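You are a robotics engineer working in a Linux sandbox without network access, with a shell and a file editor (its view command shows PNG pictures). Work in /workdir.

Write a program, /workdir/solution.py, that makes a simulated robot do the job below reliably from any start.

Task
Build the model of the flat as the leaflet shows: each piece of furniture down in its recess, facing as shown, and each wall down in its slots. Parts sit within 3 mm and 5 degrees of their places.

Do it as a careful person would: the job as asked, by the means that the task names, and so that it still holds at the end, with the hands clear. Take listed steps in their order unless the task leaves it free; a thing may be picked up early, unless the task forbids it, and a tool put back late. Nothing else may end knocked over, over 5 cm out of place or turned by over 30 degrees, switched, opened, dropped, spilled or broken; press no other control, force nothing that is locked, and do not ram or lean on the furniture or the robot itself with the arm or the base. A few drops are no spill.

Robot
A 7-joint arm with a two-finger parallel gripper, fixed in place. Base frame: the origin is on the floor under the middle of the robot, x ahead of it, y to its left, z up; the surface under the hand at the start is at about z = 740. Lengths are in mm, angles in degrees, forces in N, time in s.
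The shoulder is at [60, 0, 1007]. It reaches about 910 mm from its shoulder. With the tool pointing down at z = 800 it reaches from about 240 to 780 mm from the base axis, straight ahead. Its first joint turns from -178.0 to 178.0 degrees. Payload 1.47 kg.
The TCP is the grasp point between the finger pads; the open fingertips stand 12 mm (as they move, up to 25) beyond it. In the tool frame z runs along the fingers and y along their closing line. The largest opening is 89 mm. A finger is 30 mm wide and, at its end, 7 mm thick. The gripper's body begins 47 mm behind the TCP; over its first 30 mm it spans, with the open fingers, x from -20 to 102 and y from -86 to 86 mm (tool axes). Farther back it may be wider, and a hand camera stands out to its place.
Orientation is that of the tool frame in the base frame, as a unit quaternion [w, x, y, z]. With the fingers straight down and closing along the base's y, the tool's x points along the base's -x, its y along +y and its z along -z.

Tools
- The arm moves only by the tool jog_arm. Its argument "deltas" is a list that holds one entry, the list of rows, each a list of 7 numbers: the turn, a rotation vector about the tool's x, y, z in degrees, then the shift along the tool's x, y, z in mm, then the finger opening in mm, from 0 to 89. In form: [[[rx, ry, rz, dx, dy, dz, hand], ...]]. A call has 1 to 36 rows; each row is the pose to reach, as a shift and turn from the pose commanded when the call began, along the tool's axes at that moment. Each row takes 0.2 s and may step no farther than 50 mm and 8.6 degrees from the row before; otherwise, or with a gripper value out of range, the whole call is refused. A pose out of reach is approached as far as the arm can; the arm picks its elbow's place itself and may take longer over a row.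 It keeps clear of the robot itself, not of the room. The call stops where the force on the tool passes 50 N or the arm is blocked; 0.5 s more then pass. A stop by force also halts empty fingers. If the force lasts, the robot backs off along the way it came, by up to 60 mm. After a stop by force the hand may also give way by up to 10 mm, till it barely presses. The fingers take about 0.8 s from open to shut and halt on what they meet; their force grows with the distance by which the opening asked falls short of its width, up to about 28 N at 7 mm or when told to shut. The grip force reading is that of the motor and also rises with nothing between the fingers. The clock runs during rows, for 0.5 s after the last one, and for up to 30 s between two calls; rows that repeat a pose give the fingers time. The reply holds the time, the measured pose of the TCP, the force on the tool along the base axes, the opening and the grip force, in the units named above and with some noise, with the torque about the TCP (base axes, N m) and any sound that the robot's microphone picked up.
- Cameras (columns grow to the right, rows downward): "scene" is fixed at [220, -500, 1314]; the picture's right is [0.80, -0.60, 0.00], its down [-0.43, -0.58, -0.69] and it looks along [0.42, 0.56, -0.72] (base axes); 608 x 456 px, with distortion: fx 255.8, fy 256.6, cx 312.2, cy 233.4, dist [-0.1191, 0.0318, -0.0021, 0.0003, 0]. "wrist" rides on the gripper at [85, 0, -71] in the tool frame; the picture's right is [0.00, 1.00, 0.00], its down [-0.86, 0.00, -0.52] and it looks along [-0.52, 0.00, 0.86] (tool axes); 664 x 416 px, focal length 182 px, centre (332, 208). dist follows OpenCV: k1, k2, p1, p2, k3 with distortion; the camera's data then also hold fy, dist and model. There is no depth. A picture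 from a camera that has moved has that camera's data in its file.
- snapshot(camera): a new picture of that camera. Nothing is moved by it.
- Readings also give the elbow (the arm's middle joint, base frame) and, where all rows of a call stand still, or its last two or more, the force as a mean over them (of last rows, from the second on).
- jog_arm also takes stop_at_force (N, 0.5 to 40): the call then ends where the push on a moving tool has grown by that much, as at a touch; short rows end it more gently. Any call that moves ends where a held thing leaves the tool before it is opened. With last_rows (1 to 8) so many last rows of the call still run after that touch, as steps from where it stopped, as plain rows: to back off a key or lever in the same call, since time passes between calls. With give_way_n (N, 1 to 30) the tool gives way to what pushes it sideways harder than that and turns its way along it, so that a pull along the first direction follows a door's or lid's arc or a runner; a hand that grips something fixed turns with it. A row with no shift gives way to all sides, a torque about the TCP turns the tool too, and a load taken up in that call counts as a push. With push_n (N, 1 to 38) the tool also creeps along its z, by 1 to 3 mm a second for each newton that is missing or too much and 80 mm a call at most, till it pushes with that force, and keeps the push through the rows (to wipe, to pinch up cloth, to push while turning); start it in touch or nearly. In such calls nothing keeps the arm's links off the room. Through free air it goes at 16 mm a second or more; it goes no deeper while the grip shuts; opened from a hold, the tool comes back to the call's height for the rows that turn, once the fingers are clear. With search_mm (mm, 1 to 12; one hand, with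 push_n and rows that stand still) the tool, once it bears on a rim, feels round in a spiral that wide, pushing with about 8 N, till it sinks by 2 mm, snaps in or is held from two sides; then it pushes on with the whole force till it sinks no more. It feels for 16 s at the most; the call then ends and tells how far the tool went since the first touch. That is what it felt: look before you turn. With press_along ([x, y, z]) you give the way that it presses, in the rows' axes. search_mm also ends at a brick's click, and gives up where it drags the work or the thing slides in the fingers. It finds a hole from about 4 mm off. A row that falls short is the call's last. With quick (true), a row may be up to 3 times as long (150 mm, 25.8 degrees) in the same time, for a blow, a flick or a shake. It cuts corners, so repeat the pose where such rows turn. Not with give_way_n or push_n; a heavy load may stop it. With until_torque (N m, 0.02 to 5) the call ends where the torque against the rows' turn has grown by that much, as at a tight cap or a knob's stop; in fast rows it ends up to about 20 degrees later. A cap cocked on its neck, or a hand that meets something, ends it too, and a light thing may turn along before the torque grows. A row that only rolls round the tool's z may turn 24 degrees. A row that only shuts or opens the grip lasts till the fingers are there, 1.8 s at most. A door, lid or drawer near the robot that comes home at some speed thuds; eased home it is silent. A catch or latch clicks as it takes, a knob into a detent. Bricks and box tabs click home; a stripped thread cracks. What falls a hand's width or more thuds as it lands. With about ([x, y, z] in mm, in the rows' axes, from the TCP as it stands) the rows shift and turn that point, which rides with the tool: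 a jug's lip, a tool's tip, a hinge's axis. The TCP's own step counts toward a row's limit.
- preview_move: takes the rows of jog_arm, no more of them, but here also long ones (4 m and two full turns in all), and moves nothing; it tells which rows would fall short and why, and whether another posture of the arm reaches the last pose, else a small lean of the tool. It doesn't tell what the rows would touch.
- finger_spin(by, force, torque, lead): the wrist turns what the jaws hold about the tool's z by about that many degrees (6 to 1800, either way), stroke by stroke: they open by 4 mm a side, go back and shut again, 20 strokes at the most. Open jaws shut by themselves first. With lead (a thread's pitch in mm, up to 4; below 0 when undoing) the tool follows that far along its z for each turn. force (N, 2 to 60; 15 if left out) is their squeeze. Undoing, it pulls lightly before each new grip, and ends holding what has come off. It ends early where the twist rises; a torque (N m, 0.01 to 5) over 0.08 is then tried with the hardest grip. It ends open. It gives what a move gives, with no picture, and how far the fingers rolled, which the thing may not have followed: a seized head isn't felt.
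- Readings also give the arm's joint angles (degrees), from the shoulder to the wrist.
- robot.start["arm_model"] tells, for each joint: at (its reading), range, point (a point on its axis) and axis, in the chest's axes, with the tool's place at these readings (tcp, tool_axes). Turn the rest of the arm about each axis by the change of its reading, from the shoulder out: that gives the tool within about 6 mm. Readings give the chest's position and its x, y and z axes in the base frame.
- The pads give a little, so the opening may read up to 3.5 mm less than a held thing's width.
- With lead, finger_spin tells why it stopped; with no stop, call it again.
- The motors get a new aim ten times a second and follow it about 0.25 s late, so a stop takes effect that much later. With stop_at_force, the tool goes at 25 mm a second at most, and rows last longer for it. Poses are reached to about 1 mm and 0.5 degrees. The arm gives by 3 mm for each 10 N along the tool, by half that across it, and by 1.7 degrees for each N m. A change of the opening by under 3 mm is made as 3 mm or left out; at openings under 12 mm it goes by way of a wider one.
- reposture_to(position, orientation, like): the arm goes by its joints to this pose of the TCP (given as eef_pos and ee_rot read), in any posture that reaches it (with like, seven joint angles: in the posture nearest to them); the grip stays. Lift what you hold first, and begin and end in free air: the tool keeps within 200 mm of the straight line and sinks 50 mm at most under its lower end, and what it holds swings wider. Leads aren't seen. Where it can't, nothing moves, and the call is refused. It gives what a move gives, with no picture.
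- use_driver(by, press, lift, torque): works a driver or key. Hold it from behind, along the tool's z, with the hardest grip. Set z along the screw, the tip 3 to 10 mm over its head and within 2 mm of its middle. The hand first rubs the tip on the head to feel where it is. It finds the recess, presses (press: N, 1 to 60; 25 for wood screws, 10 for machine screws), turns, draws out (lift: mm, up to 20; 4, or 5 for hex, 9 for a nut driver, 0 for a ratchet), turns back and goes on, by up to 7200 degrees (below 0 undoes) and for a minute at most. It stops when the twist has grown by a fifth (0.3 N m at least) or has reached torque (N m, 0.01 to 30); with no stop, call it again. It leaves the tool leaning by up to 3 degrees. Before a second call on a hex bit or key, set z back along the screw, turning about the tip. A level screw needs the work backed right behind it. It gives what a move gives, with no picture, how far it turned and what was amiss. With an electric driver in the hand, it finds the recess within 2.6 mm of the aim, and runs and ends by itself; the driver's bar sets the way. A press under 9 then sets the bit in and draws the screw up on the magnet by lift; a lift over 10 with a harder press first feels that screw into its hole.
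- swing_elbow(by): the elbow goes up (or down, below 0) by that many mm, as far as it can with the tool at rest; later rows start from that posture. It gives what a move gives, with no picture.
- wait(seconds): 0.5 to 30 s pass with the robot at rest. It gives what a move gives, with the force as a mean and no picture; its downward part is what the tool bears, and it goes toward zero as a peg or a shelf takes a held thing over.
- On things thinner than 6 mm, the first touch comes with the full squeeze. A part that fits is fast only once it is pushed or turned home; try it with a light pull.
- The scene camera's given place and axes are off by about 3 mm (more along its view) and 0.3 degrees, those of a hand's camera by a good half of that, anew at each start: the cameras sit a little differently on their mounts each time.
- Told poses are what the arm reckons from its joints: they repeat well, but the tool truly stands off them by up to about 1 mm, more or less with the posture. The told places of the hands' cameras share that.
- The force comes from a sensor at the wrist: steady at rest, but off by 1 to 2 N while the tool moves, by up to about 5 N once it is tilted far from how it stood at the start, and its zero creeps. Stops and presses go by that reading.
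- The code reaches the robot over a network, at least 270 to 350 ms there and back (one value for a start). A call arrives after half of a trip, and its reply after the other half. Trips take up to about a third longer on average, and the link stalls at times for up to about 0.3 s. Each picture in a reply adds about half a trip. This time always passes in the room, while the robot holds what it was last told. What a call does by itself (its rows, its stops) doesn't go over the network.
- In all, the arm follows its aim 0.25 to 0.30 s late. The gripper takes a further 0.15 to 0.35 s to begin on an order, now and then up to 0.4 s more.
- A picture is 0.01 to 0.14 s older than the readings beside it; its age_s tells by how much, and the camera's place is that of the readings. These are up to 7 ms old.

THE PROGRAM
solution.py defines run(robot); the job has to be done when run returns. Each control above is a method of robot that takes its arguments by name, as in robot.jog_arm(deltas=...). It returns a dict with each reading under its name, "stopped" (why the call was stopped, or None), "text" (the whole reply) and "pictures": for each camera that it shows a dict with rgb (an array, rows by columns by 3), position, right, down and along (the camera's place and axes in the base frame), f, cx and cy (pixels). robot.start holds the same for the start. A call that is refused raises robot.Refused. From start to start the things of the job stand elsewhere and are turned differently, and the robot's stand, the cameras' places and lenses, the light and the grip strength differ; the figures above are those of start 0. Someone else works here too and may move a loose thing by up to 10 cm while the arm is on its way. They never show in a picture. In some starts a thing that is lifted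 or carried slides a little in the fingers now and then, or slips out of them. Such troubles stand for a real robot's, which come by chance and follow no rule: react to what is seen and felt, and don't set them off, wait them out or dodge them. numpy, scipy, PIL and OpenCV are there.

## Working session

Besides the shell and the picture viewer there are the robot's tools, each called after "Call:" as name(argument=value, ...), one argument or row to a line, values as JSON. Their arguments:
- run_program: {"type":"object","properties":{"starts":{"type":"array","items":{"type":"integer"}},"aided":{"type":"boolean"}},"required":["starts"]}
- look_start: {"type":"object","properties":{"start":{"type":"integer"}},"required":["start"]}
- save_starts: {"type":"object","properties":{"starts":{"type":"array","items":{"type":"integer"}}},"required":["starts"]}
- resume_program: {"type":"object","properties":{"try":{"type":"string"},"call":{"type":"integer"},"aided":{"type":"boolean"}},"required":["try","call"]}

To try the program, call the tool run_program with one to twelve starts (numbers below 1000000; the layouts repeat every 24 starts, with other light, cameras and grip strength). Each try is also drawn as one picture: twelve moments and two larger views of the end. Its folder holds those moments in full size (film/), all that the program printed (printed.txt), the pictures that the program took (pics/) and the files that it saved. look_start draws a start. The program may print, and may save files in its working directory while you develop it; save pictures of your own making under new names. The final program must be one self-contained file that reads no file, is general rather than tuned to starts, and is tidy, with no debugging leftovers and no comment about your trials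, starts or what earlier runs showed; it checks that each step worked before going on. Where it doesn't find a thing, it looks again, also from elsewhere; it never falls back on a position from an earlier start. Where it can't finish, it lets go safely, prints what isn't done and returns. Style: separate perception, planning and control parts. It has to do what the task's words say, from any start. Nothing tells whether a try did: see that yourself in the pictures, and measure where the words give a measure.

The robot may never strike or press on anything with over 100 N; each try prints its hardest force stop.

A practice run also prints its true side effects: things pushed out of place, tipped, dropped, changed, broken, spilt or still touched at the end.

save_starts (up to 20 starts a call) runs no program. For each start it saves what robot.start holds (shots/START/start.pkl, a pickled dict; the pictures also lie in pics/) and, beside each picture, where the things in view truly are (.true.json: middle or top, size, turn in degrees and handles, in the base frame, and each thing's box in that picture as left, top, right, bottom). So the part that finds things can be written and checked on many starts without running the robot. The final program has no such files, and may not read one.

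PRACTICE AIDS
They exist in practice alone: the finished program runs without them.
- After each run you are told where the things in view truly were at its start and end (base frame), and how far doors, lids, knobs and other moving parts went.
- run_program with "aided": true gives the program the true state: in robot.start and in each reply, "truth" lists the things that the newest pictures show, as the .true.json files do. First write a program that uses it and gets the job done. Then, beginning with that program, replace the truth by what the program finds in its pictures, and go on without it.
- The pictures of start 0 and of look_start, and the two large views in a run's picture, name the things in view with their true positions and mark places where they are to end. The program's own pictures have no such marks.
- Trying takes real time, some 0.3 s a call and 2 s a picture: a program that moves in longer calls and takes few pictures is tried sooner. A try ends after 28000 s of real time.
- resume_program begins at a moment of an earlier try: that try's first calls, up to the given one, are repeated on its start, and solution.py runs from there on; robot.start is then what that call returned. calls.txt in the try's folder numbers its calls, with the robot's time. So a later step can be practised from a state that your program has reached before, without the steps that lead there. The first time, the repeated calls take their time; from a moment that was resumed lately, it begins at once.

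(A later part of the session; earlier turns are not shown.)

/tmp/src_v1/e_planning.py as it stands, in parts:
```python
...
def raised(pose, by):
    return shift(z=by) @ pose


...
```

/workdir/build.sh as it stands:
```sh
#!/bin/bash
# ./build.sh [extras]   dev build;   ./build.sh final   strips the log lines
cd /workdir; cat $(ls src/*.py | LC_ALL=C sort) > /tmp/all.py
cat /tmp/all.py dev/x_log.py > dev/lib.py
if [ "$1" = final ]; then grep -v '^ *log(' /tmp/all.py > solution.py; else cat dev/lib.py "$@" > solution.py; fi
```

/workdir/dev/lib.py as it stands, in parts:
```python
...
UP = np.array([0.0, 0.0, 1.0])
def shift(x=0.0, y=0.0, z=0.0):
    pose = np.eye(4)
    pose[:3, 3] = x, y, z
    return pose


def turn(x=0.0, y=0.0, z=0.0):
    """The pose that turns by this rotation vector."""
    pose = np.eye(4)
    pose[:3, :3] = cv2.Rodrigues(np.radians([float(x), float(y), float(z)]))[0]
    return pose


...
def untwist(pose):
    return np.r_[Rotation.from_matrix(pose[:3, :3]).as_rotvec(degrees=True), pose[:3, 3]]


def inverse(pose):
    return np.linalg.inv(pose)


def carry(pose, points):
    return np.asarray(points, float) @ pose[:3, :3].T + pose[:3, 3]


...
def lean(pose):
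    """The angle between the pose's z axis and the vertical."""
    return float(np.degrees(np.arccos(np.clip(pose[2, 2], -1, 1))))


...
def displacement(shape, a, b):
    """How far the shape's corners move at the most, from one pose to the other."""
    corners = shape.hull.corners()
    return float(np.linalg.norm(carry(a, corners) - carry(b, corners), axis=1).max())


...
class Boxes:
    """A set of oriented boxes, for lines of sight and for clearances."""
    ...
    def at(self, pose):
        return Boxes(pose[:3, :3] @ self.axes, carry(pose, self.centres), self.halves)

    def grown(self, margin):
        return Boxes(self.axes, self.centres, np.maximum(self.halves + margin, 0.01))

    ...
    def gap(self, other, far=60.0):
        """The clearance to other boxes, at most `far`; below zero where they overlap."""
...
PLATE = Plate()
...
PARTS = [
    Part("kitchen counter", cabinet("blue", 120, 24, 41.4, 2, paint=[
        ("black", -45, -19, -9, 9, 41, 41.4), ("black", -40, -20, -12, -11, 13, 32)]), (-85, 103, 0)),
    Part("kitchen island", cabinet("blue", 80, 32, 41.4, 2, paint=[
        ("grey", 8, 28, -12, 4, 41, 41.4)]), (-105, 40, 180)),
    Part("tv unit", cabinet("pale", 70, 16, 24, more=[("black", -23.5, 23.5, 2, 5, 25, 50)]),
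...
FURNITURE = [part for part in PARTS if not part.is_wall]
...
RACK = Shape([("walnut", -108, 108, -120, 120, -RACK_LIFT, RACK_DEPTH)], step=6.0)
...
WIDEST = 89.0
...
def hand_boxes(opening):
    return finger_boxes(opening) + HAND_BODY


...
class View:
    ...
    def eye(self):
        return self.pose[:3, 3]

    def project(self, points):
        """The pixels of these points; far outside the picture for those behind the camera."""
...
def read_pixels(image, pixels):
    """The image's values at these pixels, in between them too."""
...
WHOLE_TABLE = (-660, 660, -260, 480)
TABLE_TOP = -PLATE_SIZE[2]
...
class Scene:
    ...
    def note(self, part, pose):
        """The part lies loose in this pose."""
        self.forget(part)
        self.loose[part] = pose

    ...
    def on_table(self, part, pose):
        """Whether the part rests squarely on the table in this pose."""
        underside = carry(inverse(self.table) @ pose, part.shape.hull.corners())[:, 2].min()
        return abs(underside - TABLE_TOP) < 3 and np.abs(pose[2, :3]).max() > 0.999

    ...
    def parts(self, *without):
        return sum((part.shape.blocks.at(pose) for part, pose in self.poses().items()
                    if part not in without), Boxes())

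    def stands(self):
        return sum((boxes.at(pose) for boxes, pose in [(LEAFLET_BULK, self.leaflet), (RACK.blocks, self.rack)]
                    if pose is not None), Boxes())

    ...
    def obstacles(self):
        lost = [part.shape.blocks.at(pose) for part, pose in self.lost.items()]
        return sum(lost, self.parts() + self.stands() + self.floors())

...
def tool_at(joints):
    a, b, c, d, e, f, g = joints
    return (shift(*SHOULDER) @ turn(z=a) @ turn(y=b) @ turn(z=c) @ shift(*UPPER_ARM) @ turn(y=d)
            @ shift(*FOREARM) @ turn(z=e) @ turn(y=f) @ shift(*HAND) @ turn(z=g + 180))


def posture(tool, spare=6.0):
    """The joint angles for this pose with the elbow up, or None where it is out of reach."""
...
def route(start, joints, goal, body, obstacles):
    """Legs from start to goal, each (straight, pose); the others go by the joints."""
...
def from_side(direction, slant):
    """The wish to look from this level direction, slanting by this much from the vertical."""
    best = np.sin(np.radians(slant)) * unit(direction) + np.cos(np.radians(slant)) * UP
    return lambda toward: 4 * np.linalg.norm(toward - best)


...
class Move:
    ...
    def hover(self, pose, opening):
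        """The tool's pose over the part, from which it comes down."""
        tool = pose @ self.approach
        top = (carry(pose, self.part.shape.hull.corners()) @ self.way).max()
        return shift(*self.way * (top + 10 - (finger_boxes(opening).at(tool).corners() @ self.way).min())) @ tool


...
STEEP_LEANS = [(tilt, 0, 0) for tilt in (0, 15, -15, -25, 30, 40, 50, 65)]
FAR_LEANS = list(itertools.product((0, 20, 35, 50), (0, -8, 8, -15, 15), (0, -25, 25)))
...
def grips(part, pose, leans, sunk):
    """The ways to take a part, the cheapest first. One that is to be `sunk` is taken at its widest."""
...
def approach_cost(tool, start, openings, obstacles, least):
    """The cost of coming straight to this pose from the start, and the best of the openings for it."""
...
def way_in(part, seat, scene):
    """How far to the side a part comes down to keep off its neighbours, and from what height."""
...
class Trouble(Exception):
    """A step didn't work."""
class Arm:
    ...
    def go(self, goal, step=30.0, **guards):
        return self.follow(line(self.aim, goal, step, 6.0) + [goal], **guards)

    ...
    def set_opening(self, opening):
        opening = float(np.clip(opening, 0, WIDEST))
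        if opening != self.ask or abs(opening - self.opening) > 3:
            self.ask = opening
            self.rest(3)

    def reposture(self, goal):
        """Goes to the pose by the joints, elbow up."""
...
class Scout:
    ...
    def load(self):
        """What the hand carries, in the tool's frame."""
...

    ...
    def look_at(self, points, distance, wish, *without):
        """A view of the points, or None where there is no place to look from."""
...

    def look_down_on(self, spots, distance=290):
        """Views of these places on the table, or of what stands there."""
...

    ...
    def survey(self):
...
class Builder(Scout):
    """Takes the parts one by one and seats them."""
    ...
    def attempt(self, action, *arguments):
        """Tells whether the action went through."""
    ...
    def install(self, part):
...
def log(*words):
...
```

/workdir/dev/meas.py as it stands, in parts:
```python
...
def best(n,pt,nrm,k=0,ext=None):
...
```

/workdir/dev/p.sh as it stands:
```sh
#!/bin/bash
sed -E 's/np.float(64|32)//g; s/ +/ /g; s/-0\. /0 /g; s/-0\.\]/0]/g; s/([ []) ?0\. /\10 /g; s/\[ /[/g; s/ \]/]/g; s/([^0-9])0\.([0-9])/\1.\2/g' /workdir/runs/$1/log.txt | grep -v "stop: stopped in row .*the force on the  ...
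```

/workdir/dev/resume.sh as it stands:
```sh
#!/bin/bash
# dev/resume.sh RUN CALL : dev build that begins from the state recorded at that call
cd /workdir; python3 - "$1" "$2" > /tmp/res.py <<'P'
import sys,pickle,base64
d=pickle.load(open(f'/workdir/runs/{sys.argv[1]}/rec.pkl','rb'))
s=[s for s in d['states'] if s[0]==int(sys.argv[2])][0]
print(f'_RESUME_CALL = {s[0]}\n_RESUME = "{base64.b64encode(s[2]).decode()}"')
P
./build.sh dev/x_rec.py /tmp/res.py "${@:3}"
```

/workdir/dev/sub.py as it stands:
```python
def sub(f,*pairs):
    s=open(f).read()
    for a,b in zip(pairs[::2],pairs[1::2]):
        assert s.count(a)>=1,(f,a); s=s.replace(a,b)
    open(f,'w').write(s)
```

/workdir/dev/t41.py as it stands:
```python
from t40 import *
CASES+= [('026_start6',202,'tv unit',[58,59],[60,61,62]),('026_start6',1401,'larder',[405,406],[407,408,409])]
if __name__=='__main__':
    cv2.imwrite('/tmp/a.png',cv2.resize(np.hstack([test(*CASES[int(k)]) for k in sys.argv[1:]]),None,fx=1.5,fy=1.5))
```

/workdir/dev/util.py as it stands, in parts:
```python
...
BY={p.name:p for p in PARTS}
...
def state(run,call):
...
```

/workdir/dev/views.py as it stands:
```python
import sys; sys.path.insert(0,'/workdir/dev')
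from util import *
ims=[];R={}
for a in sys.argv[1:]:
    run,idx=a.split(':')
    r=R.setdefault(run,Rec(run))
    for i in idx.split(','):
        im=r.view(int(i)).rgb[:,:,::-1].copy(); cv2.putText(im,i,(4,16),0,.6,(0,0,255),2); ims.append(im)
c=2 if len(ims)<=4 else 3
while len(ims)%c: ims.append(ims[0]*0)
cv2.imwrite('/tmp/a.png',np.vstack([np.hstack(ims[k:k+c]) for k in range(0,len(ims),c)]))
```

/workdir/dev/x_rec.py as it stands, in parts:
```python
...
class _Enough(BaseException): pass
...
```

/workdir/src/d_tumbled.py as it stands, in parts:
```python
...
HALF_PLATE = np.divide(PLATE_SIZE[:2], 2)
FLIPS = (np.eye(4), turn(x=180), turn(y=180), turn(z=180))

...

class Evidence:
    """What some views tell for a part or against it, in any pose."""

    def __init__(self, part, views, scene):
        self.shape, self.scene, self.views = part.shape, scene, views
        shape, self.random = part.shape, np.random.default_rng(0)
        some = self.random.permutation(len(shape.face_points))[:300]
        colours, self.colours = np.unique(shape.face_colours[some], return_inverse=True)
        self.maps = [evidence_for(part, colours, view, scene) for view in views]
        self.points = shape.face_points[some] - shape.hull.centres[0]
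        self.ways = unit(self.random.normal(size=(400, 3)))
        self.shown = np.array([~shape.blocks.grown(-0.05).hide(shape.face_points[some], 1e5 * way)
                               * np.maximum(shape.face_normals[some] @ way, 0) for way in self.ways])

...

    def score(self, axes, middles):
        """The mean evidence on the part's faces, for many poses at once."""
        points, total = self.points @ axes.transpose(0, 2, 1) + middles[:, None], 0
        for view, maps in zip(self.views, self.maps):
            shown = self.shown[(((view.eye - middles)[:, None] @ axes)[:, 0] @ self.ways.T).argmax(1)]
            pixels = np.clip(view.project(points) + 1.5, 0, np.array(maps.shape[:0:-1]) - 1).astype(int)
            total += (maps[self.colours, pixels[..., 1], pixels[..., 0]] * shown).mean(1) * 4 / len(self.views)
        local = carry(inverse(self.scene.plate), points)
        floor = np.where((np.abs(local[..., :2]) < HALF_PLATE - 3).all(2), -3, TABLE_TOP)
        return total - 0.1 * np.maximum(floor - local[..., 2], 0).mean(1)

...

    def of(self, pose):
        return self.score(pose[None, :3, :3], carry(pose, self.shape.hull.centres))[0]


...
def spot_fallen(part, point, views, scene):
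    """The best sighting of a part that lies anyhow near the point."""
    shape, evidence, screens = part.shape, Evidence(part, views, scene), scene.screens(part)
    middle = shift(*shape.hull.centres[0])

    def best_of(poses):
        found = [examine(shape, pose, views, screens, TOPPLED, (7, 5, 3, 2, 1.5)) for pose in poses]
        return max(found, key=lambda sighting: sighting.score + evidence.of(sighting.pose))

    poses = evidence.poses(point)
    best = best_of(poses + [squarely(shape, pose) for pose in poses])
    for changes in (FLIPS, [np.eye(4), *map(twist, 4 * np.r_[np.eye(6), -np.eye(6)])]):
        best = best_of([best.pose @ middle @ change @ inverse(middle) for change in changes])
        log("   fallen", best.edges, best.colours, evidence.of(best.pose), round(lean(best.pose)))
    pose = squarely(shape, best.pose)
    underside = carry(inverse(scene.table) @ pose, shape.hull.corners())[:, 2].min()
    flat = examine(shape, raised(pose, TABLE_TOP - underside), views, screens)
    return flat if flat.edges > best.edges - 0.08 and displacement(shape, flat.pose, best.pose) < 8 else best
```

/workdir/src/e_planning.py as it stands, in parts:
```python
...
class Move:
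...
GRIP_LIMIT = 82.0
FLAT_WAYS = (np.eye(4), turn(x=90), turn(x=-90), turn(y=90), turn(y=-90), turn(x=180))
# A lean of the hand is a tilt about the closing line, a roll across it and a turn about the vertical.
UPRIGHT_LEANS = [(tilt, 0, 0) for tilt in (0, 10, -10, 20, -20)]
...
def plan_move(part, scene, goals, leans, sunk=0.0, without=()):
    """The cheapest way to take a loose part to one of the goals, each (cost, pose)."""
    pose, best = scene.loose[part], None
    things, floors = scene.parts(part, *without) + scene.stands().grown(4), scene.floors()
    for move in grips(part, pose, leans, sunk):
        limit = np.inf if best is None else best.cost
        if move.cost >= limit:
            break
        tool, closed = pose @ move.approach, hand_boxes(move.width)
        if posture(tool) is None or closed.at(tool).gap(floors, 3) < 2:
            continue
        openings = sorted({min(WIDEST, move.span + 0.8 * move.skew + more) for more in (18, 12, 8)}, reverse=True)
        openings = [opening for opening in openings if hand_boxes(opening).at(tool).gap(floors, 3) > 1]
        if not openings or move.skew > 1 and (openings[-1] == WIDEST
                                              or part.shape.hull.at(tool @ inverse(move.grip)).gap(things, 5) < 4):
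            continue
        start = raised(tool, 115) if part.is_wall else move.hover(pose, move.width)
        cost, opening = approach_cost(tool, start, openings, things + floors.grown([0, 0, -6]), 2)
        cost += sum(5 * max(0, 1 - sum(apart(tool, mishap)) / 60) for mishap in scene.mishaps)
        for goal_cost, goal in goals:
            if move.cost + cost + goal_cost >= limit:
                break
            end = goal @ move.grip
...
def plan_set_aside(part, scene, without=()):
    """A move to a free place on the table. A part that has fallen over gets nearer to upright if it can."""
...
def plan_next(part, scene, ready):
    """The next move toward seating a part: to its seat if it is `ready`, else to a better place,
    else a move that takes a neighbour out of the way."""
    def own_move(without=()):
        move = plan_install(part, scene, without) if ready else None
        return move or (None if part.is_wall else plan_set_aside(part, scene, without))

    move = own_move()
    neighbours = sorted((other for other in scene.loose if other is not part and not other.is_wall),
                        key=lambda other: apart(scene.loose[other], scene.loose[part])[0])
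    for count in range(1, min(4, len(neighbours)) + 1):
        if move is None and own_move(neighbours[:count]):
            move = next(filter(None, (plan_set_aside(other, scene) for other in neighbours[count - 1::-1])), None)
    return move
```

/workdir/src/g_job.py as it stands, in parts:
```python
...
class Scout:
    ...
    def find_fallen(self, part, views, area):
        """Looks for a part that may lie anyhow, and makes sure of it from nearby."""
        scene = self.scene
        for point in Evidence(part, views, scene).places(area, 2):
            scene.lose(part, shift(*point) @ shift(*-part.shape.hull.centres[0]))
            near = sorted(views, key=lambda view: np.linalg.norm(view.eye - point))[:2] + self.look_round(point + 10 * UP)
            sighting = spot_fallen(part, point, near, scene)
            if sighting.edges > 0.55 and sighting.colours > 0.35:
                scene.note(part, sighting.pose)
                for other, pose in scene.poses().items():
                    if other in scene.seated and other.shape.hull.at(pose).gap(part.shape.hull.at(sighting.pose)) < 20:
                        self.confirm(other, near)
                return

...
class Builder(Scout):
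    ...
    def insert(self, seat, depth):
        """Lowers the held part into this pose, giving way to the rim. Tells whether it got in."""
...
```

```bash
cd /workdir && cat > /tmp/e.py <<'E'
import sys; sys.path.insert(0,'dev')
from sub import sub
s=open('src/d_tumbled.py').read()
a=s.index('    def score(self, axes, middles):'); b=s.index('    def of(self, pose):')
s=s[:a]+'''    def clearances(self, points):
        """How far each of these points is over the things that are known to be there."""
        local = carry(inverse(self.scene.table), points)
        return local[..., 2] - read_pixels(self.relief, (local[..., :2] - WHOLE_TABLE[::2]) / 2)

    def score(self, axes, middles):
        """The mean evidence on the part's faces, for many poses at once."""
        points, total = self.points @ axes.transpose(0, 2, 1) + middles[:, None], 0
        for view, maps in zip(self.views, self.maps):
            shown = self.shown[(((view.eye - middles)[:, None] @ axes)[:, 0] @ self.ways.T).argmax(1)]
            pixels = np.clip(view.project(points) + 1.5, 0, np.array(maps.shape[:0:-1]) - 1).astype(int)
            total += (maps[self.colours, pixels[..., 1], pixels[..., 0]] * shown).mean(1) * 4 / len(self.views)
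        return total + 0.1 * np.clip(self.clearances(points), -15, 0).mean(1)

    def poses(self, point, way, count=2):
        """Poses near the point and about this way up that the evidence speaks for, no two alike:
        the best of many random ones, each improved by ever smaller random steps."""
        shape, random, many = self.shape, self.random, 900
        yaws, tilts = random.uniform(0, 360, (many, 1)) * UP, random.normal(0, 22, (many, 3)) * (random.random((many, 1)) < 0.6)
        axes = (Rotation.from_rotvec(tilts, degrees=True) * Rotation.from_rotvec(yaws, degrees=True)).as_matrix() @ way[:3, :3]
        middles = point + random.normal(size=(many, 3)) * shape.size.max() / 5
        middles[:, 2] -= self.clearances(self.points @ axes.transpose(0, 2, 1) + middles[:, None]).min(1)
        scores = self.score(axes, middles)
        for k, step in enumerate(np.geomspace(12, 1.5, 110)):
            keep = np.argsort(-scores)[:max(20, 100 - 2 * k)]
            axes, middles, scores = axes[keep], middles[keep], scores[keep]
            moves = step * random.normal(size=(len(keep), 6)) * (random.random((len(keep), 6)) < 0.4)
            trial = Rotation.from_rotvec(moves[:, :3], degrees=True).as_matrix() @ axes, middles + 0.5 * moves[:, 3:]
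            new = self.score(*trial)
            better = (new > scores) & (trial[0][:, 2] @ way[2, :3] > 0.55)
            axes[better], middles[better], scores[better] = trial[0][better], trial[1][better], new[better]
        poses = []
        for k in np.argsort(-scores):
            pose = np.r_[np.c_[axes[k], middles[k]], [[0, 0, 0, 1]]] @ shift(*-shape.hull.centres[0])
            if len(poses) < count and all(displacement(shape, pose, other) > 7 for other in poses):
                poses.append(pose)
        return poses

'''+s[b:]
open('src/d_tumbled.py','w').write(s)
sub('src/d_tumbled.py','class Evidence:','''def relief(part, scene):
    """The height of all that is known besides the part, over the table at 2 mm a pixel."""
    boxes = scene.parts(part) + PLATE.hull.at(raised(scene.plate, -3))
    boxes += Boxes() if scene.rack is None else RACK.blocks.at(scene.rack)
    heights = np.full(np.diff(WHOLE_TABLE)[::-2] // 2, TABLE_TOP, np.float32)
    for corners in sorted(boxes.at(inverse(scene.table)).corners().reshape(-1, 8, 3), key=lambda box: box[:, 2].max()):
        outline = cv2.convexHull(np.int32((corners[:, :2] - WHOLE_TABLE[::2]) / 2 + 0.5))
        cv2.fillConvexPoly(heights, outline, float(np.sort(corners[:, 2])[4]))
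    return cv2.erode(heights, np.ones((3, 3)))


class Evidence:''',
'self.shape, self.scene, self.views = part.shape, scene, views','self.shape, self.scene, self.views, self.relief = part.shape, scene, views, relief(part, scene)',
'poses = evidence.poses(point)','poses = [pose for way in FLAT_WAYS for pose in evidence.poses(point, way)]',
'''    return flat if flat.edges > best.edges - 0.08 and displacement(shape, flat.pose, best.pose) < 8 else best
''','''    best = flat if flat.edges > best.edges - 0.08 and displacement(shape, flat.pose, best.pose) < 8 else best
    return best if best.edges > 0.55 and best.colours > 0.35 and evidence.of(best.pose) > 0.1 else None
''','"""The best sighting of a part that lies anyhow near the point."""','"""A sighting of a part that lies anyhow near the point, or None."""',
'FLIPS = (','FLAT_WAYS = (np.eye(4), turn(x=90), turn(x=-90), turn(y=90), turn(y=-90), turn(x=180))\nFLIPS = (')
sub('src/e_planning.py','FLAT_WAYS = (np.eye(4), turn(x=90), turn(x=-90), turn(y=90), turn(y=-90), turn(x=180))\n','')
sub('src/g_job.py','if sighting.edges > 0.55 and sighting.colours > 0.35:\n                scene.note(part, sighting.pose)\n                for other','if sighting is not None:\n                scene.note(part, sighting.pose)\n                for other')
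E
python3 /tmp/e.py && ./build.sh dev/x_rec.py && python3 dev/t41.py 0 1 2 3 4 5 6 7 8 9 10 11 | grep -v places | awk '/fallen/{n++; if(n%2==1)next; printf "ev %.2f ", $4; next}{printf "%s%s", $0, /=>/?"\n":" "}'
```

```text
tv unit ev 0.34   => 9 s 0.87 0.92 up [-0.   -0.01  1.  ] [266.91 364.82 791.14]
coffee table ev 0.89   => 7 s 0.78 0.84 up [ 0.  0. -1.] [510.33 217.2  751.42]
sofa ev 0.46   => 5 s 0.72 0.44 up [ 0.57 -0.02 -0.82] [402.59 214.83 774.29]
desk ev 0.79   => 8 s 0.79 0.91 up [ 1.  0. -0.] [511.93 297.01 758.74]
wardrobe ev 1.20   => 9 s 0.78 0.78 up [-0.  1. -0.] [476.   176.52 751.5 ]
larder ev 1.04   => 5 s 0.93 0.98 up [-0.1   0.99  0.01] [476.41 446.61 800.68]
bed ev 0.74   => 6 s 0.89 0.89 up [-0.71  0.01  0.71] [ 543.99 -145.68  770.86]
kitchen island ev 0.46   => 11 s 0.91 0.94 up [-0.08  0.    1.  ] [321.54 537.76 784.75]
bathtub ev 0.61   => 5 s 0.79 0.63 up [ 0. -0.  1.] [540.12 152.32 754.08]
washstand ev 0.33   => 4 s 0.85 0.81 up [-0.02  0.    1.  ] [373.3  330.6  787.33]
tv unit ev 0.23   => 10 s 0.7 0.83 up [-0.   -0.01  1.  ] [300.72 378.15 791.42]
larder ev 0.56   => 10 s 0.84 0.91 up [1.   0.   0.01] [452.35 401.69 801.43]
```

```bash
cd /workdir && sed -n 829,850p /tmp/l8 | cut -c1-120 | tr '\n' '|'; python3 dev/views.py 026_start8:$(sed -n 829,843p /tmp/l8 | grep view | awk '{print $2}' | tail -4 | paste -sd,)
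```

```text
 DROP larder .75 [100.31 77.04 59.92]|TROUBLE dropped on purpose|larder| @call 932 cpu 252 wall 1756| view 266| view 267| places [((.65), 540.0, 34.0, 767.0)]| view 268| view 269| view 270| fallen .94 .98 .93 90| fallen .94 .98 .93 90| seated .8 .86 .92 9877 up .7 .85| seated .8 .76 .57 3414 up 1.0 .78| found again larder [77.49 -45.74 -2.32 564.85 64.09 793.53]|TROUBLE the larder can't be reached|larder| @call 946 cpu 265 wall 1783| view 271| view 272| places [((.66), 530.0, -1.0, 772.0)]| view 273|
```

View /tmp/a.png

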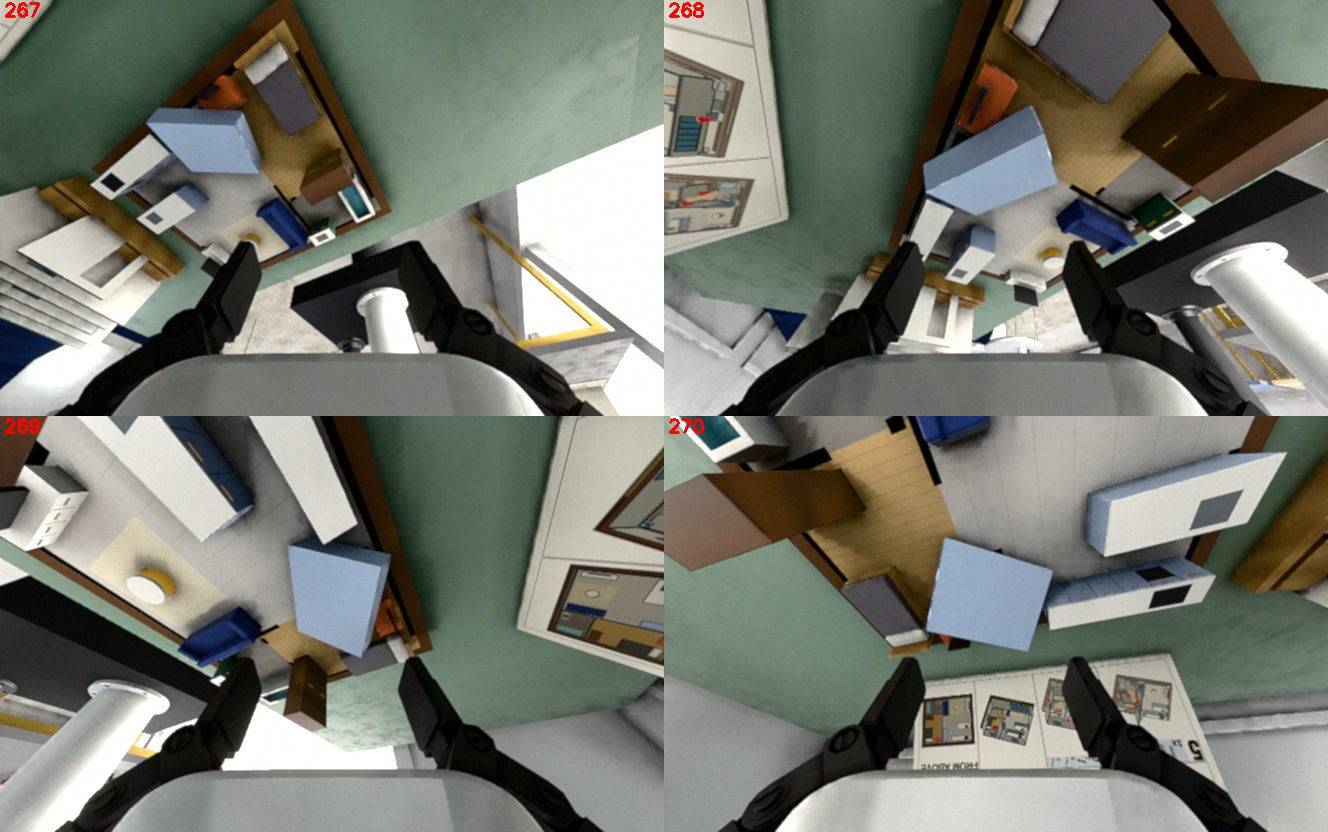

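```bash
cd /workdir && cat > dev/t42.py <<'E'
from util import *
sc,d=state('026_start8',946); p=BY['larder']; pose=sc.lost[p]; sc.note(p,pose)
print(pose[2,:3], inverse(sc.plate)@pose)
things,floors=sc.parts(p)+sc.stands().grown(4),sc.floors()
C=Counter()
for leans in (STEEP_LEANS,FAR_LEANS):
  for m in grips(p,pose,leans,0):
    tool=pose@m.approach; key=(round(m.width),)
    if posture(tool) is None: C[key+('reach',)]+=1; continue
    if hand_boxes(m.width).at(tool).gap(floors,3)<2: C[key+('floor',)]+=1; continue
    h=hand_boxes(m.span+8).at(tool)
    hit=tuple(o.name for o,q in sc.poses().items() if o is not p and h.gap(o.shape.blocks.at(q),3)<2)
    C[key+(hit,)]+=1
for k,v in sorted(C.items(),key=str): print(k,v)
E
python3 dev/t42.py
```

```text
[0.49 0.87 0.  ] [[  0.46  -0.26   0.85 -14.62]
 [  0.74  -0.41  -0.53  96.65]
 [  0.49   0.87   0.    26.69]
 [  0.     0.     0.     1.  ]]
(70, 'floor') 647
(70, 'reach') 265
(70, ('desk',)) 7
(70, ('kitchen counter', 'kitchen island')) 10
(70, ('kitchen island', 'desk')) 1
(70, ('kitchen island',)) 22
(70, ('sofa', 'wardrobe')) 1
(70, ('sofa',)) 2
(70, ('wardrobe',)) 17
(70, ()) 116
```

```bash
cd /workdir && cat >> dev/t42.py <<'E'
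C=Counter()
for leans in (STEEP_LEANS,FAR_LEANS):
  for m in grips(p,pose,leans,0):
    tool=pose@m.approach
    if posture(tool) is None or hand_boxes(m.width).at(tool).gap(floors,3)<2: continue
    if hand_boxes(m.span+8).at(tool).gap(things,3)<2: continue
    start=m.hover(pose,m.width)
    ops=[o for o in sorted({min(WIDEST,m.span+.8*m.skew+k) for k in (18,12,8)},reverse=True) if hand_boxes(o).at(tool).gap(floors,3)>1]
    c=approach_cost(tool,start,ops,things+floors.grown([0,0,-6]),2)
    C[(leans is STEEP_LEANS, round(m.skew), len(ops), bool(ops and ops[-1]==WIDEST), posture(start) is not None, np.isfinite(c[0]))]+=1
for k,v in sorted(C.items(),key=str): print(k,v)
E
python3 dev/t42.py | tail -n +15
```

```text
(False, 15, 1, True, True, np.True_) 10
(False, 25, 1, True, False, np.False_) 13
(False, 25, 1, True, True, np.True_) 3
(False, 26, 1, True, True, np.False_) 1
(False, 26, 1, True, True, np.True_) 45
(False, 29, 1, True, True, np.True_) 18
(False, 8, 3, False, False, np.False_) 1
(False, 8, 3, False, True, np.True_) 25
```

```bash
cd /workdir && cat > /tmp/e.py <<'E'
import sys; sys.path.insert(0,'dev')
from sub import sub
sub('src/e_planning.py',
'''    things, floors = scene.parts(part, *without) + scene.stands().grown(4), scene.floors()
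''','''    things, floors = scene.parts(part, *without) + scene.stands().grown(4), scene.floors()
    room = min(4, part.shape.hull.at(pose).gap(things, 10) - 6)
''','.gap(things, 5) < 4):','.gap(things, 5) < room):',
'''    move = own_move()
    neighbours''','''    strays = [other for other in FURNITURE if other is not part and other in scene.loose
              and not scene.on_table(other, scene.loose[other])]
    move = next(filter(None, (plan_set_aside(other, scene) for other in strays)), None) or own_move()
    neighbours''',
'''    """The next move toward seating a part: to its seat if it is `ready`, else to a better place,
    else a move that takes a neighbour out of the way."""''',
'''    """The next move toward seating a part, once nothing else lies about on the model: to its seat
    if it is `ready`, else to a better place, else a move that takes a neighbour out of the way."""''')
E
python3 /tmp/e.py && ./build.sh dev/x_rec.py && python3 - <<'E'
import sys; sys.path.insert(0,'/workdir/dev')
from util import *
sc,d=state('026_start8',946); p=BY['larder']; pose=sc.lost[p]; sc.note(p,pose)
t=time.time(); m=plan_next(p,sc,False); print(m and (m.cost,m.skew,m.opening,lean(pose@m.approach),m.goal[2,:3]),time.time()-t)
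E
```

```text
(np.float64(11.339876369978558), 7.999999999999999, 89.0, 139.85153553732295, array([0., 0., 1.])) 1.0815856456756592
```

Call:
run_program(
  starts=[49,51,53,55],
)

```text
start 49: the program ran to its end; ended at 1000 s after 524 calls; force stops 0; side effects: none; picture: runs/027_start49/film.png
truly, at the start (base frame, mm): model sofa middle [305.0, 166.0, 757.0], turned 152.0 degrees; model coffee table middle [682.0, 117.0, 751.0], turned -157.0 degrees; model tv unit middle [441.0, 130.0, 765.0], turned -102.0 degrees; model bed middle [609.0, 36.0, 760.0], turned -16.0 degrees; model bathtub middle [510.0, -22.0, 754.0], turned 83.0 degrees; model washstand middle [699.0, 443.0, 760.0], turned -161.0 degrees; model desk middle [552.0, 138.0, 765.0], turned -121.0 degrees; model kitchen island middle [512.0, 270.0, 761.0], turned -145.0 degrees; model kitchen counter middle [709.0, 274.0, 761.0], turned -128.0 degrees; model larder middle [489.0, 513.0, 783.0], turned 91.0 degrees; model wardrobe middle [595.0, 324.0, 781.0], turned -170.0 degrees; model long inner wall middle [187.0, 651.0, 798.0], turned 33.0 degrees; model short inner wall middle [209.0, 618.0, 798.0], turned 33.0 degrees; model entrance wall middle [144.0, 719.0, 798.0], turned 33.0 degrees; model side wall middle [165.0, 685.0, 798.0], turned 33.0 degrees; model back wall middle [100.0, 786.0, 798.0], turned 33.0 degrees
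truly, at the end (base frame, mm): model sofa middle [289.0, 346.0, 778.0], turned -135.0 degrees; model coffee table middle [236.0, 398.0, 773.0], turned -112.0 degrees; model tv unit middle [181.0, 446.0, 786.0], turned 45.0 degrees; model bed middle [470.0, 369.0, 781.0], turned -45.0 degrees; model bathtub middle [365.0, 252.0, 775.0], turned 45.0 degrees; model washstand middle [299.0, 285.0, 781.0], turned 135.0 degrees; model desk middle [449.0, 431.0, 786.0], turned -45.0 degrees; model kitchen island middle [286.0, 504.0, 782.0], turned 135.0 degrees; model kitchen counter middle [344.0, 535.0, 782.0], turned -45.0 degrees; model larder middle [398.0, 448.0, 804.0], turned -135.0 degrees; model wardrobe middle [401.0, 303.0, 802.0], turned 135.0 degrees; model long inner wall middle [356.0, 377.0, 805.0], turned 45.0 degrees; model short inner wall middle [369.0, 307.0, 805.0], turned -45.0 degrees; model entrance wall middle [223.0, 510.0, 805.0], turned 45.0 degrees; model side wall middle [439.0, 294.0, 805.0], turned -135.0 degrees; model back wall middle [418.0, 488.0, 805.0], turned 135.0 degrees
The flat is built.

start 51: the program ran to its end; ended at 1407 s after 777 calls; force stops 0; side effects: none; picture: runs/027_start51/film.png
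truly, at the start (base frame, mm): model sofa middle [390.0, -229.0, 757.0], turned 12.0 degrees; model coffee table middle [599.0, -449.0, 751.0], turned 95.0 degrees; model tv unit middle [403.0, -502.0, 765.0], turned 164.0 degrees; model bed middle [304.0, -493.0, 760.0], turned 60.0 degrees; model bathtub middle [460.0, -375.0, 754.0], turned -9.0 degrees; model washstand middle [625.0, -250.0, 760.0], turned 107.0 degrees; model desk middle [364.0, -401.0, 765.0], turned -114.0 degrees; model kitchen island middle [523.0, -248.0, 761.0], turned 153.0 degrees; model kitchen counter middle [292.0, -319.0, 761.0], turned -74.0 degrees; model larder middle [606.0, -378.0, 783.0], turned 14.0 degrees; model wardrobe middle [693.0, -322.0, 781.0], turned -64.0 degrees; model long inner wall middle [488.0, 270.0, 798.0], turned 2.0 degrees; model short inner wall middle [489.0, 230.0, 798.0], turned 2.0 degrees; model entrance wall middle [486.0, 350.0, 798.0], turned 2.0 degrees; model side wall middle [487.0, 310.0, 798.0], turned 2.0 degrees; model back wall middle [483.0, 430.0, 798.0], turned 2.0 degrees
truly, at the end (base frame, mm): model sofa middle [399.0, -10.0, 778.0], turned -180.0 degrees; model coffee table middle [399.0, 65.0, 773.0], turned 95.0 degrees; model tv unit middle [393.0, 137.0, 786.0], turned 0.0 degrees; model bed middle [543.0, -122.0, 781.0], turned -90.0 degrees; model bathtub middle [386.0, -130.0, 775.0], turned 0.0 degrees; model washstand middle [363.0, -60.0, 781.0], turned 90.0 degrees; model desk middle [572.0, -62.0, 786.0], turned -90.0 degrees; model kitchen island middle [508.0, 105.0, 782.0], turned 90.0 degrees; model kitchen counter middle [571.0, 85.0, 782.0], turned -90.0 degrees; model larder middle [548.0, -15.0, 804.0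], turned -180.0 degrees; model wardrobe middle [448.0, -119.0, 802.0], turned 90.0 degrees; model long inner wall middle [469.0, -35.0, 805.0], turned 0.0 degrees; model short inner wall middle [428.0, -94.0, 805.0], turned -90.0 degrees; model entrance wall middle [468.0, 153.0, 805.0], turned 0.0 degrees; model side wall middle [468.0, -153.0, 805.0], turned -180.0 degrees; model back wall middle [591.0, 0.0, 805.0], turned -90.0 degrees
The flat is built.

start 53: the program ran to its end; ended at 1227 s after 659 calls; force stops 0; side effects: none; picture: runs/027_start53/film.png
truly, at the start (base frame, mm): model sofa middle [370.0, -189.0, 757.0], turned -113.0 degrees; model coffee table middle [278.0, -143.0, 751.0], turned 141.0 degrees; model tv unit middle [295.0, -18.0, 765.0], turned -101.0 degrees; model bed middle [475.0, -324.0, 760.0], turned -83.0 degrees; model bathtub middle [498.0, -236.0, 754.0], turned -153.0 degrees; model washstand middle [303.0, -333.0, 760.0], turned 21.0 degrees; model desk middle [626.0, -413.0, 765.0], turned -39.0 degrees; model kitchen island middle [496.0, -167.0, 761.0], turned 3.0 degrees; model kitchen counter middle [652.0, -257.0, 761.0], turned -147.0 degrees; model larder middle [444.0, -504.0, 783.0], turned -150.0 degrees; model wardrobe middle [342.0, -427.0, 781.0], turned -55.0 degrees; model long inner wall middle [515.0, 339.0, 798.0], turned 18.0 degrees; model short inner wall middle [527.0, 301.0, 798.0], turned 18.0 degrees; model entrance wall middle [490.0, 415.0, 798.0], turned 18.0 degrees; model side wall middle [502.0, 377.0, 798.0], turned 18.0 degrees; model back wall middle [466.0, 491.0, 798.0], turned 18.0 degrees
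truly, at the end (base frame, mm): model sofa middle [399.0, 40.0, 778.0], turned -180.0 degrees; model coffee table middle [398.0, 115.0, 773.0], turned -39.0 degrees; model tv unit middle [393.0, 187.0, 786.0], turned 0.0 degrees; model bed middle [543.0, -72.0, 781.0], turned -90.0 degrees; model bathtub middle [386.0, -80.0, 775.0], turned 0.0 degrees; model washstand middle [363.0, -10.0, 781.0], turned 90.0 degrees; model desk middle [572.0, -12.0, 786.0], turned -90.0 degrees; model kitchen island middle [508.0, 155.0, 782.0], turned 90.0 degrees; model kitchen counter middle [572.0, 135.0, 782.0], turned -90.0 degrees; model larder middle [548.0, 35.0, 804.0], turned -180.0 degrees; model wardrobe middle [448.0, -69.0, 802.0], turned 90.0 degrees; model long inner wall middle [468.0, 15.0, 805.0], turned 0.0 degrees; model short inner wall middle [428.0, -44.0, 805.0], turned -90.0 degrees; model entrance wall middle [468.0, 203.0, 805.0], turned 0.0 degrees; model side wall middle [468.0, -103.0, 805.0], turned 0.0 degrees; model back wall middle [591.0, 50.0, 805.0], turned 90.0 degrees
The flat is built.

start 55: the program ran to its end; ended at 1004 s after 536 calls; force stops 0; side effects: none; picture: runs/027_start55/film.png
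truly, at the start (base frame, mm): model sofa middle [510.0, 95.0, 757.0], turned 24.0 degrees; model coffee table middle [746.0, 130.0, 751.0], turned 104.0 degrees; model tv unit middle [704.0, 71.0, 765.0], turned -162.0 degrees; model bed middle [614.0, 164.0, 760.0], turned 42.0 degrees; model bathtub middle [824.0, -20.0, 754.0], turned 83.0 degrees; model washstand middle [718.0, 343.0, 760.0], turned -19.0 degrees; model desk middle [758.0, 14.0, 765.0], turned 59.0 degrees; model kitchen island middle [372.0, 168.0, 761.0], turned -31.0 degrees; model kitchen counter middle [819.0, 245.0, 761.0], turned -153.0 degrees; model larder middle [697.0, 247.0, 783.0], turned -81.0 degrees; model wardrobe middle [792.0, 72.0, 781.0], turned -123.0 degrees; model long inner wall middle [256.0, 576.0, 798.0], turned 48.0 degrees; model short inner wall middle [286.0, 550.0, 798.0], turned 48.0 degrees; model entrance wall middle [196.0, 629.0, 798.0], turned 48.0 degrees; model side wall middle [226.0, 603.0, 798.0], turned 48.0 degrees; model back wall middle [137.0, 682.0, 798.0], turned 48.0 degrees
truly, at the end (base frame, mm): model sofa middle [396.0, 311.0, 778.0], turned -135.0 degrees; model coffee table middle [341.0, 363.0, 773.0], turned 104.0 degrees; model tv unit middle [287.0, 410.0, 786.0], turned 45.0 degrees; model bed middle [576.0, 333.0, 781.0], turned -45.0 degrees; model bathtub middle [472.0, 216.0, 775.0], turned 45.0 degrees; model washstand middle [405.0, 250.0, 781.0], turned 135.0 degrees; model desk middle [555.0, 397.0, 786.0], turned -45.0 degrees; model kitchen island middle [391.0, 469.0, 782.0], turned 135.0 degrees; model kitchen counter middle [450.0, 499.0, 782.0], turned -45.0 degrees; model larder middle [505.0, 412.0, 804.0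], turned -135.0 degrees; model wardrobe middle [507.0, 268.0, 802.0], turned 135.0 degrees; model long inner wall middle [462.0, 342.0, 805.0], turned 45.0 degrees; model short inner wall middle [476.0, 271.0, 805.0], turned -45.0 degrees; model entrance wall middle [329.0, 475.0, 805.0], turned 45.0 degrees; model side wall middle [546.0, 258.0, 805.0], turned -135.0 degrees; model back wall middle [524.0, 453.0, 805.0], turned -45.0 degrees
The flat is built.
```

```bash
cd /workdir; ls runs/027_start49; for s in 49 51 53 55; do dev/p.sh 027_start$s > /tmp/l$s; echo "== $s"; grep -n "TROUBLE\|found again\|aside\|SLID" /tmp/l$s | cut -c1-70 | tr '\n' '|'; echo; grep -A1 "^balcony wall" /tmp/l$s | grep seated; grep "@call" /tmp/l$s | tail -7 | tr '\n' '|'; echo; done
```

```text
calls.txt
film
film.png
log.txt
pics
printed.txt
rec.pkl
solution.py
== 49
163: move washstand aside 8.8|
 seated .9 .84 .79 4921 up .2 .87
 @call 316 cpu 67 wall 651| @call 353 cpu 73 wall 721| @call 380 cpu 74 wall 779| @call 407 cpu 75 wall 833| @call 433 cpu 76 wall 885| @call 459 cpu 76 wall 943| @call 486 cpu 77 wall 997|
== 51
80:TROUBLE the part slipped out of the fingers|91: found again tv unit [-.31 .15 -60.34 507.34 -16.29 766.56]|218:TROUBLE the part slipped out of the fingers|229: found again bathtub [0 0 -148.91 452.1 -309.76 739.75]|241:TROUBLE the part slipped out of the fingers|252: found again bathtub [0 0 65.5 445.6 -277.73 739.53]|264:TROUBLE the part slipped out of the fingers|275: found again bathtub [0 0 44.77 435.85 -261.26 739.61]|311:TROUBLE the part slipped out of the fingers|322: found again bed [0 0 -173.38 477.76 -309.32 740.07]|498:TROUBLE the entrance wall doesn't sit well in the fingers|506: found again entrance wall [-.02 0 1.75 487. 350.24 747.94]|543:TROUBLE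 the balcony wall doesn't sit well in the fingers|551: found again balcony wall [-.02 0 1.72 485.63 390.04 747.93]|583:TROUBLE the back wall doesn't sit well in the fingers|591: found again back wall [-6.02 -.09 1.71 484.87 429.17 747.98]|604:TROUBLE the back wall doesn't sit well in the fingers|612: found again back wall [-.02 0 1.75 485.87 429.98 747.92]|625:TROUBLE the back wall doesn't sit well in the fingers|633: found again back wall [-.02 0 1.79 485.55 429.47 747.92]|
 seated .6 .89 .82 4751 up -.3 .93
 @call 571 cpu 117 wall 1084| @call 600 cpu 121 wall 1140| @call 629 cpu 121 wall 1190| @call 659 cpu 126 wall 1252| @call 678 cpu 127 wall 1285| @call 708 cpu 131 wall 1336| @call 738 cpu 136 wall 1390|
== 53
71:TROUBLE the part slipped out of the fingers|82: found again kitchen island [0 0 8.72 487.91 -167.72 740.22]|471:TROUBLE the back wall doesn't sit well in the fingers|479: found again back wall [-.02 -.01 -161.88 465.12 491.34 747.88]|492:TROUBLE the back wall doesn't sit well in the fingers|500: found again back wall [-.02 -.01 -162.07 464.9 491.07 747.88]|513:TROUBLE the back wall doesn't sit well in the fingers|521: found again back wall [-.02 -.01 -161.99 463.85 490.68 747.88]|
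 seated .6 .85 .81 4648 up -.1 .88
 @call 454 cpu 90 wall 874| @call 480 cpu 91 wall 927| @call 505 cpu 92 wall 979| @call 531 cpu 93 wall 1030| @call 556 cpu 94 wall 1085| @call 587 cpu 99 wall 1152| @call 618 cpu 103 wall 1222|
== 55
143:TROUBLE the desk isn't where it was|150: found again desk [0 0 58.87 757.61 14.64 739.85]|199: move bathtub aside 6.2|
 seated .6 .84 .81 4910 up .1 .87
 @call 334 cpu 73 wall 698| @call 368 cpu 79 wall 761| @call 394 cpu 80 wall 813| @call 421 cpu 81 wall 866| @call 447 cpu 82 wall 921| @call 474 cpu 82 wall 976| @call 501 cpu 83 wall 1025|
```

```bash
cd /workdir && sed -n 460,545p /tmp/l53 | grep "move\|grip\|hold\|TROU\|rack" | cut -c1-90 | tr '\n' '|'; echo; echo; sed -n 485,660p /tmp/l51 | grep "move\|grip\|hold\|TROU\|rack" | cut -c1-90 | tr '\n' '|'; echo; echo; sed -n 205,300p /tmp/l51 | grep "move\|grip\|hold\|TROU\|stop" | cut -c1-90 | tr '\n' '|'
```

```text
 grip 5.9 of 6.0 [.31 .32 .17] tilt .23 [-23.99 0 94.64]| hold ref 46| wall hold .02 1.0| wall hold 4.87 1.0|TROUBLE the back wall doesn't sit well in the fingers| rack 0 4.8 [.2 0 -1.2]| in rack [0 0. .25 .17 -.01 0] .84 .92| move back wall seat 1.9| grip 5.9 of 6.0 [.19 .37 -.02] tilt .23 [-23.99 0 94.64]| hold ref 46| wall hold -.0 .98| wall hold 3.48 .93|TROUBLE the back wall doesn't sit well in the fingers| rack 0 2.3 [.4 .1 .9]| in rack [0 0 -.11 .52 .08 0] .87 .92| move back wall seat 1.9| grip 5.9 of 6.0 [.31 .54 .37] tilt .23 [-23.99 0 94.64]| hold ref 46| wall hold -.18 1.0| wall hold 4.46 1.0|TROUBLE the back wall doesn't sit well in the fingers| rack 0 8.5 [.6 .2 2.]| in rack [0 0 .17 1.03 0 0.] .86 .92| move back wall seat 1.9| grip 5.9 of 6.0 [.44 .03 .29] tilt .16 [-23.99 0 94.64]| hold ref 46| wall hold .02 .98| wall hold -.22 .98| wall hold .24 .98|

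 move entrance wall seat .9| grip 5.9 of 6.0 [-.54 -.01 .87] tilt .16 [1.3 0 104.6]| hold ref 46| wall hold .1 1.0| wall hold 4.05 1.0|TROUBLE the entrance wall doesn't sit well in the fingers| rack 0 6.7 [-.5 .2 .2]| in rack [0 0 .02 1.2 .01 0] .81 .89| move entrance wall seat .9| grip 5.9 of 6.0 [-.38 .27 .83] tilt .11 [1.3 0 104.6]| hold ref 46| wall hold .11 1.0| wall hold .32 1.0| wall hold .28 1.0| move balcony wall seat .4| grip 5.9 of 6.0 [-.43 .4 .77] tilt .11 [-1.21 0 104.6]| hold ref 44| wall hold -.0 1.0| wall hold 2.43 .95| wall hold 3.63 1.0|TROUBLE the balcony wall doesn't sit well in the fingers| rack 0 3.5 [-.7 .1 1.2]| in rack [0 0 .01 1. -.18 0] .93 .86| move balcony wall seat .4| grip 5.9 of 6.0 [-.5 .34 .77] tilt .26 [-1.21 0 104.6]| hold ref 44| wall hold .24 1.0| wall hold -.53 .95| wall hold .41 1.0| move back wall seat 1.9| grip 5.9 of 6.0 [-.39 .18 .79] tilt .26 [-24. 0 94.6]| hold ref 44| wall hold 7.08 1.0|TROUBLE the back wall doesn't sit well in the fingers| rack 0 9.3 [-.4 -.4 .2]| in rack [-6. 0 .03 1.31 -1.11 .07] .91 .93| move back wall seat 1.9| grip 5.9 of 6.0 [-.36 .1 .93] tilt 6.08 [-24. 0 94.6]| hold ref 44| wall hold -.16 1.0| wall hold 4.73 1.0|TROUBLE the back wall doesn't sit well in the fingers| rack 0 5.7 [.1 0 .6]| in rack [0 0 .07 2.33 -.34 0] .99 .93| move back wall seat 1.9| grip 5.9 of 6.0 [-.41 .25 .8] tilt .11 [-24. 0 94.6]| hold ref 44| wall hold .04 1.0| wall hold 5.65 1.0|TROUBLE the back wall doesn't sit well in the fingers| rack 0 5.0 [-.4 .6 .2]| in rack [0 0 .04 -.42 -.48 0] .98 .93| move back wall seat 1.9| grip 5.9 of 6.0 [-.64 .23 .99] tilt .26 [-24. 0 94.6]| hold ref 42| wall hold .08 1.0| wall hold .31 1.0| wall hold .41 1.0|

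 move bathtub seat .5| grip 30.0 of 30.0 [-.21 .28 -.09] tilt .11 [0 0 34.74]| hold ref 180| hold 160 of 180| stop: the held thing left the tool; the commanded pose is now the measured one [.3 .6 .1]|TROUBLE the part slipped out of the fingers| move bathtub seat .5| grip 30.0 of 30.0 [-.2 .14 -.26] tilt .16 [0 0 34.04]| hold ref 174| hold 170 of 174| stop: the held thing left the tool; the commanded pose is now the measured one [1.7 .9 .4|TROUBLE the part slipped out of the fingers| move bathtub seat .5| grip 30.0 of 30.0 [-.39 .35 -.31] tilt .26 [0 0 34.04]| hold ref 172| hold 168 of 172| stop: the held thing left the tool; the commanded pose is now the measured one [1.5 2. .4|TROUBLE the part slipped out of the fingers| move bathtub seat .5| grip 30.0 of 30.0 [-.4 0 -.24] tilt .16 [0 0. 34.74]| hold ref 174| hold 172 of 174| hold 170 of 174| hold 174 of 174| move bed seat .9|
```

```bash
cd /workdir && python3 - <<'E'
import glob,re,os
tot={}
for d in sorted(glob.glob('runs/0[12]*_start*')):
    f=d+'/log.txt' if os.path.exists(d+'/log.txt') else d+'/printed.txt'
    if not os.path.exists(f): continue
    L=open(f).read().split('\n'); cur=None; w=fu=0; ev=[]; looks=0
    for l in L:
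        m=re.match(r'\s+move (.*) (seat|aside)',l)
        if m: cur=m.group(1)
        if l.strip().startswith('grip') and cur:
            looks=0
            if 'wall' in cur: w+=1
            else: fu+=1
        if re.match(r'\s+(wall hold|hold \d)',l): looks+=1
        if 'left the tool' in l and 'stop' in l: ev.append(('W' if cur and 'wall' in cur else 'f')+str(looks))
    if w+fu: print(d[5:],w,fu,' '.join(ev),end=' | ')
E
```

```text
019_start0 9 11  | 019_start1 0 3  | 020_start1 5 24 f0 | 020_start2 5 11  | 020_start3 9 12 f0 | 020_start4 5 11  | 021_start1 6 13 f0 | 021_start17 4 14 f0 W0 | 021_start7 6 12  | 021_start9 3 17 f0 f0 W0 | 024_start11 7 17 f1 f1 | 024_start15 23 11  | 024_start21 6 16 f0 | 024_start5 9 16 f1 | 025_start2 0 6  | 025_start4 0 19 f1 | 026_start6 0 42 f0 | 026_start8 16 31 f1 | 027_start49 6 12  | 027_start51 11 16 f1 f1 f1 f1 f1 | 027_start53 9 12 f1 | 027_start55 6 12  | 
```

```bash
cd /workdir && cat > dev/x_dropw.py <<'E'


# ---- development: let go of a wall somewhere on its real route, to practise finding it again
_seat, _dropped = Builder.seat, []
def _seat2(self):
    arm, scene, part, seat = self.arm, self.scene, self.move.part, self.move.seat
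    if _dropped or not part.is_wall or part.name not in globals().get("_WHICH", part.name):
        return _seat(self)
    _dropped.append(part)
    side, height = way_in(part, seat, scene)
    goal = scene.plate @ shift(*side, part.depth + height) @ seat @ inverse(self.hold.pose)
    legs = route(arm.aim, arm.joints, goal, hand_boxes(arm.opening) + self.load(), scene.obstacles())
    f = globals().get("_F") or np.random.default_rng(int(__import__("os").getpid() * 7 + _time.time_ns() % 100003)).uniform(0.1, 0.95)
    for straight, pose in legs:
        if straight:
            arm.go(pose)
        else:
            arm.reposture(tool_at(arm.joints + f * (posture(pose) - arm.joints))); break
    log("  DROP", part.name, round(f, 3), untwist(inverse(scene.plate) @ arm.pose @ self.hold.pose))
    ask = arm.ask
    try:
        arm.set_opening(arm.opening + 8)
    except Trouble:
        pass
    arm.set_opening(ask)
    raise Trouble("dropped on purpose")
Builder.seat = _seat2
if globals().get("_ONLY_LOOK"):
    def _seek2(self, part):
        x, y, _ = carry(inverse(self.scene.table), self.scene.lost[part][:3, 3])
        self.look_down_on([(x - 50, y + 30), (x + 50, y - 50)], 290)
        p = carry(self.scene.table, [x, y, 60])
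        for yaw in (30, 150, 270): self.look_at(p[None], 270, from_side((self.scene.table @ turn(z=yaw))[:3, 0], 35))
        raise _Enough()
    Builder.seek = _seek2
def _build_w(self):
    self.survey()
    for part in PARTS:
        self.install(part)
        if _dropped: self.attempt(self.inspect, FURNITURE); break
    for part in PARTS[:PARTS.index(_dropped[0]) + 1]: self.install(part)
Builder.build = _build_w
E
cat > /tmp/o.py <<'E'
_ONLY_LOOK = True
E
dev/resume.sh 027_start49 353 /tmp/o.py dev/x_dropw.py; grep -n "^35[0-5]" runs/027_start49/calls.txt | cut -c1-100; head -3 runs/027_start49/calls.txt | cut -c1-100
```

```text
350:350 669.6 s jog_arm
351:351 670.0 s snapshot
352:352 672.3 s jog_arm
353:353 672.8 s snapshot
354:354 679.6 s reposture_to
355:355 680.8 s jog_arm
1 0.3 s snapshot
2 4.7 s reposture_to
3 5.8 s jog_arm
```

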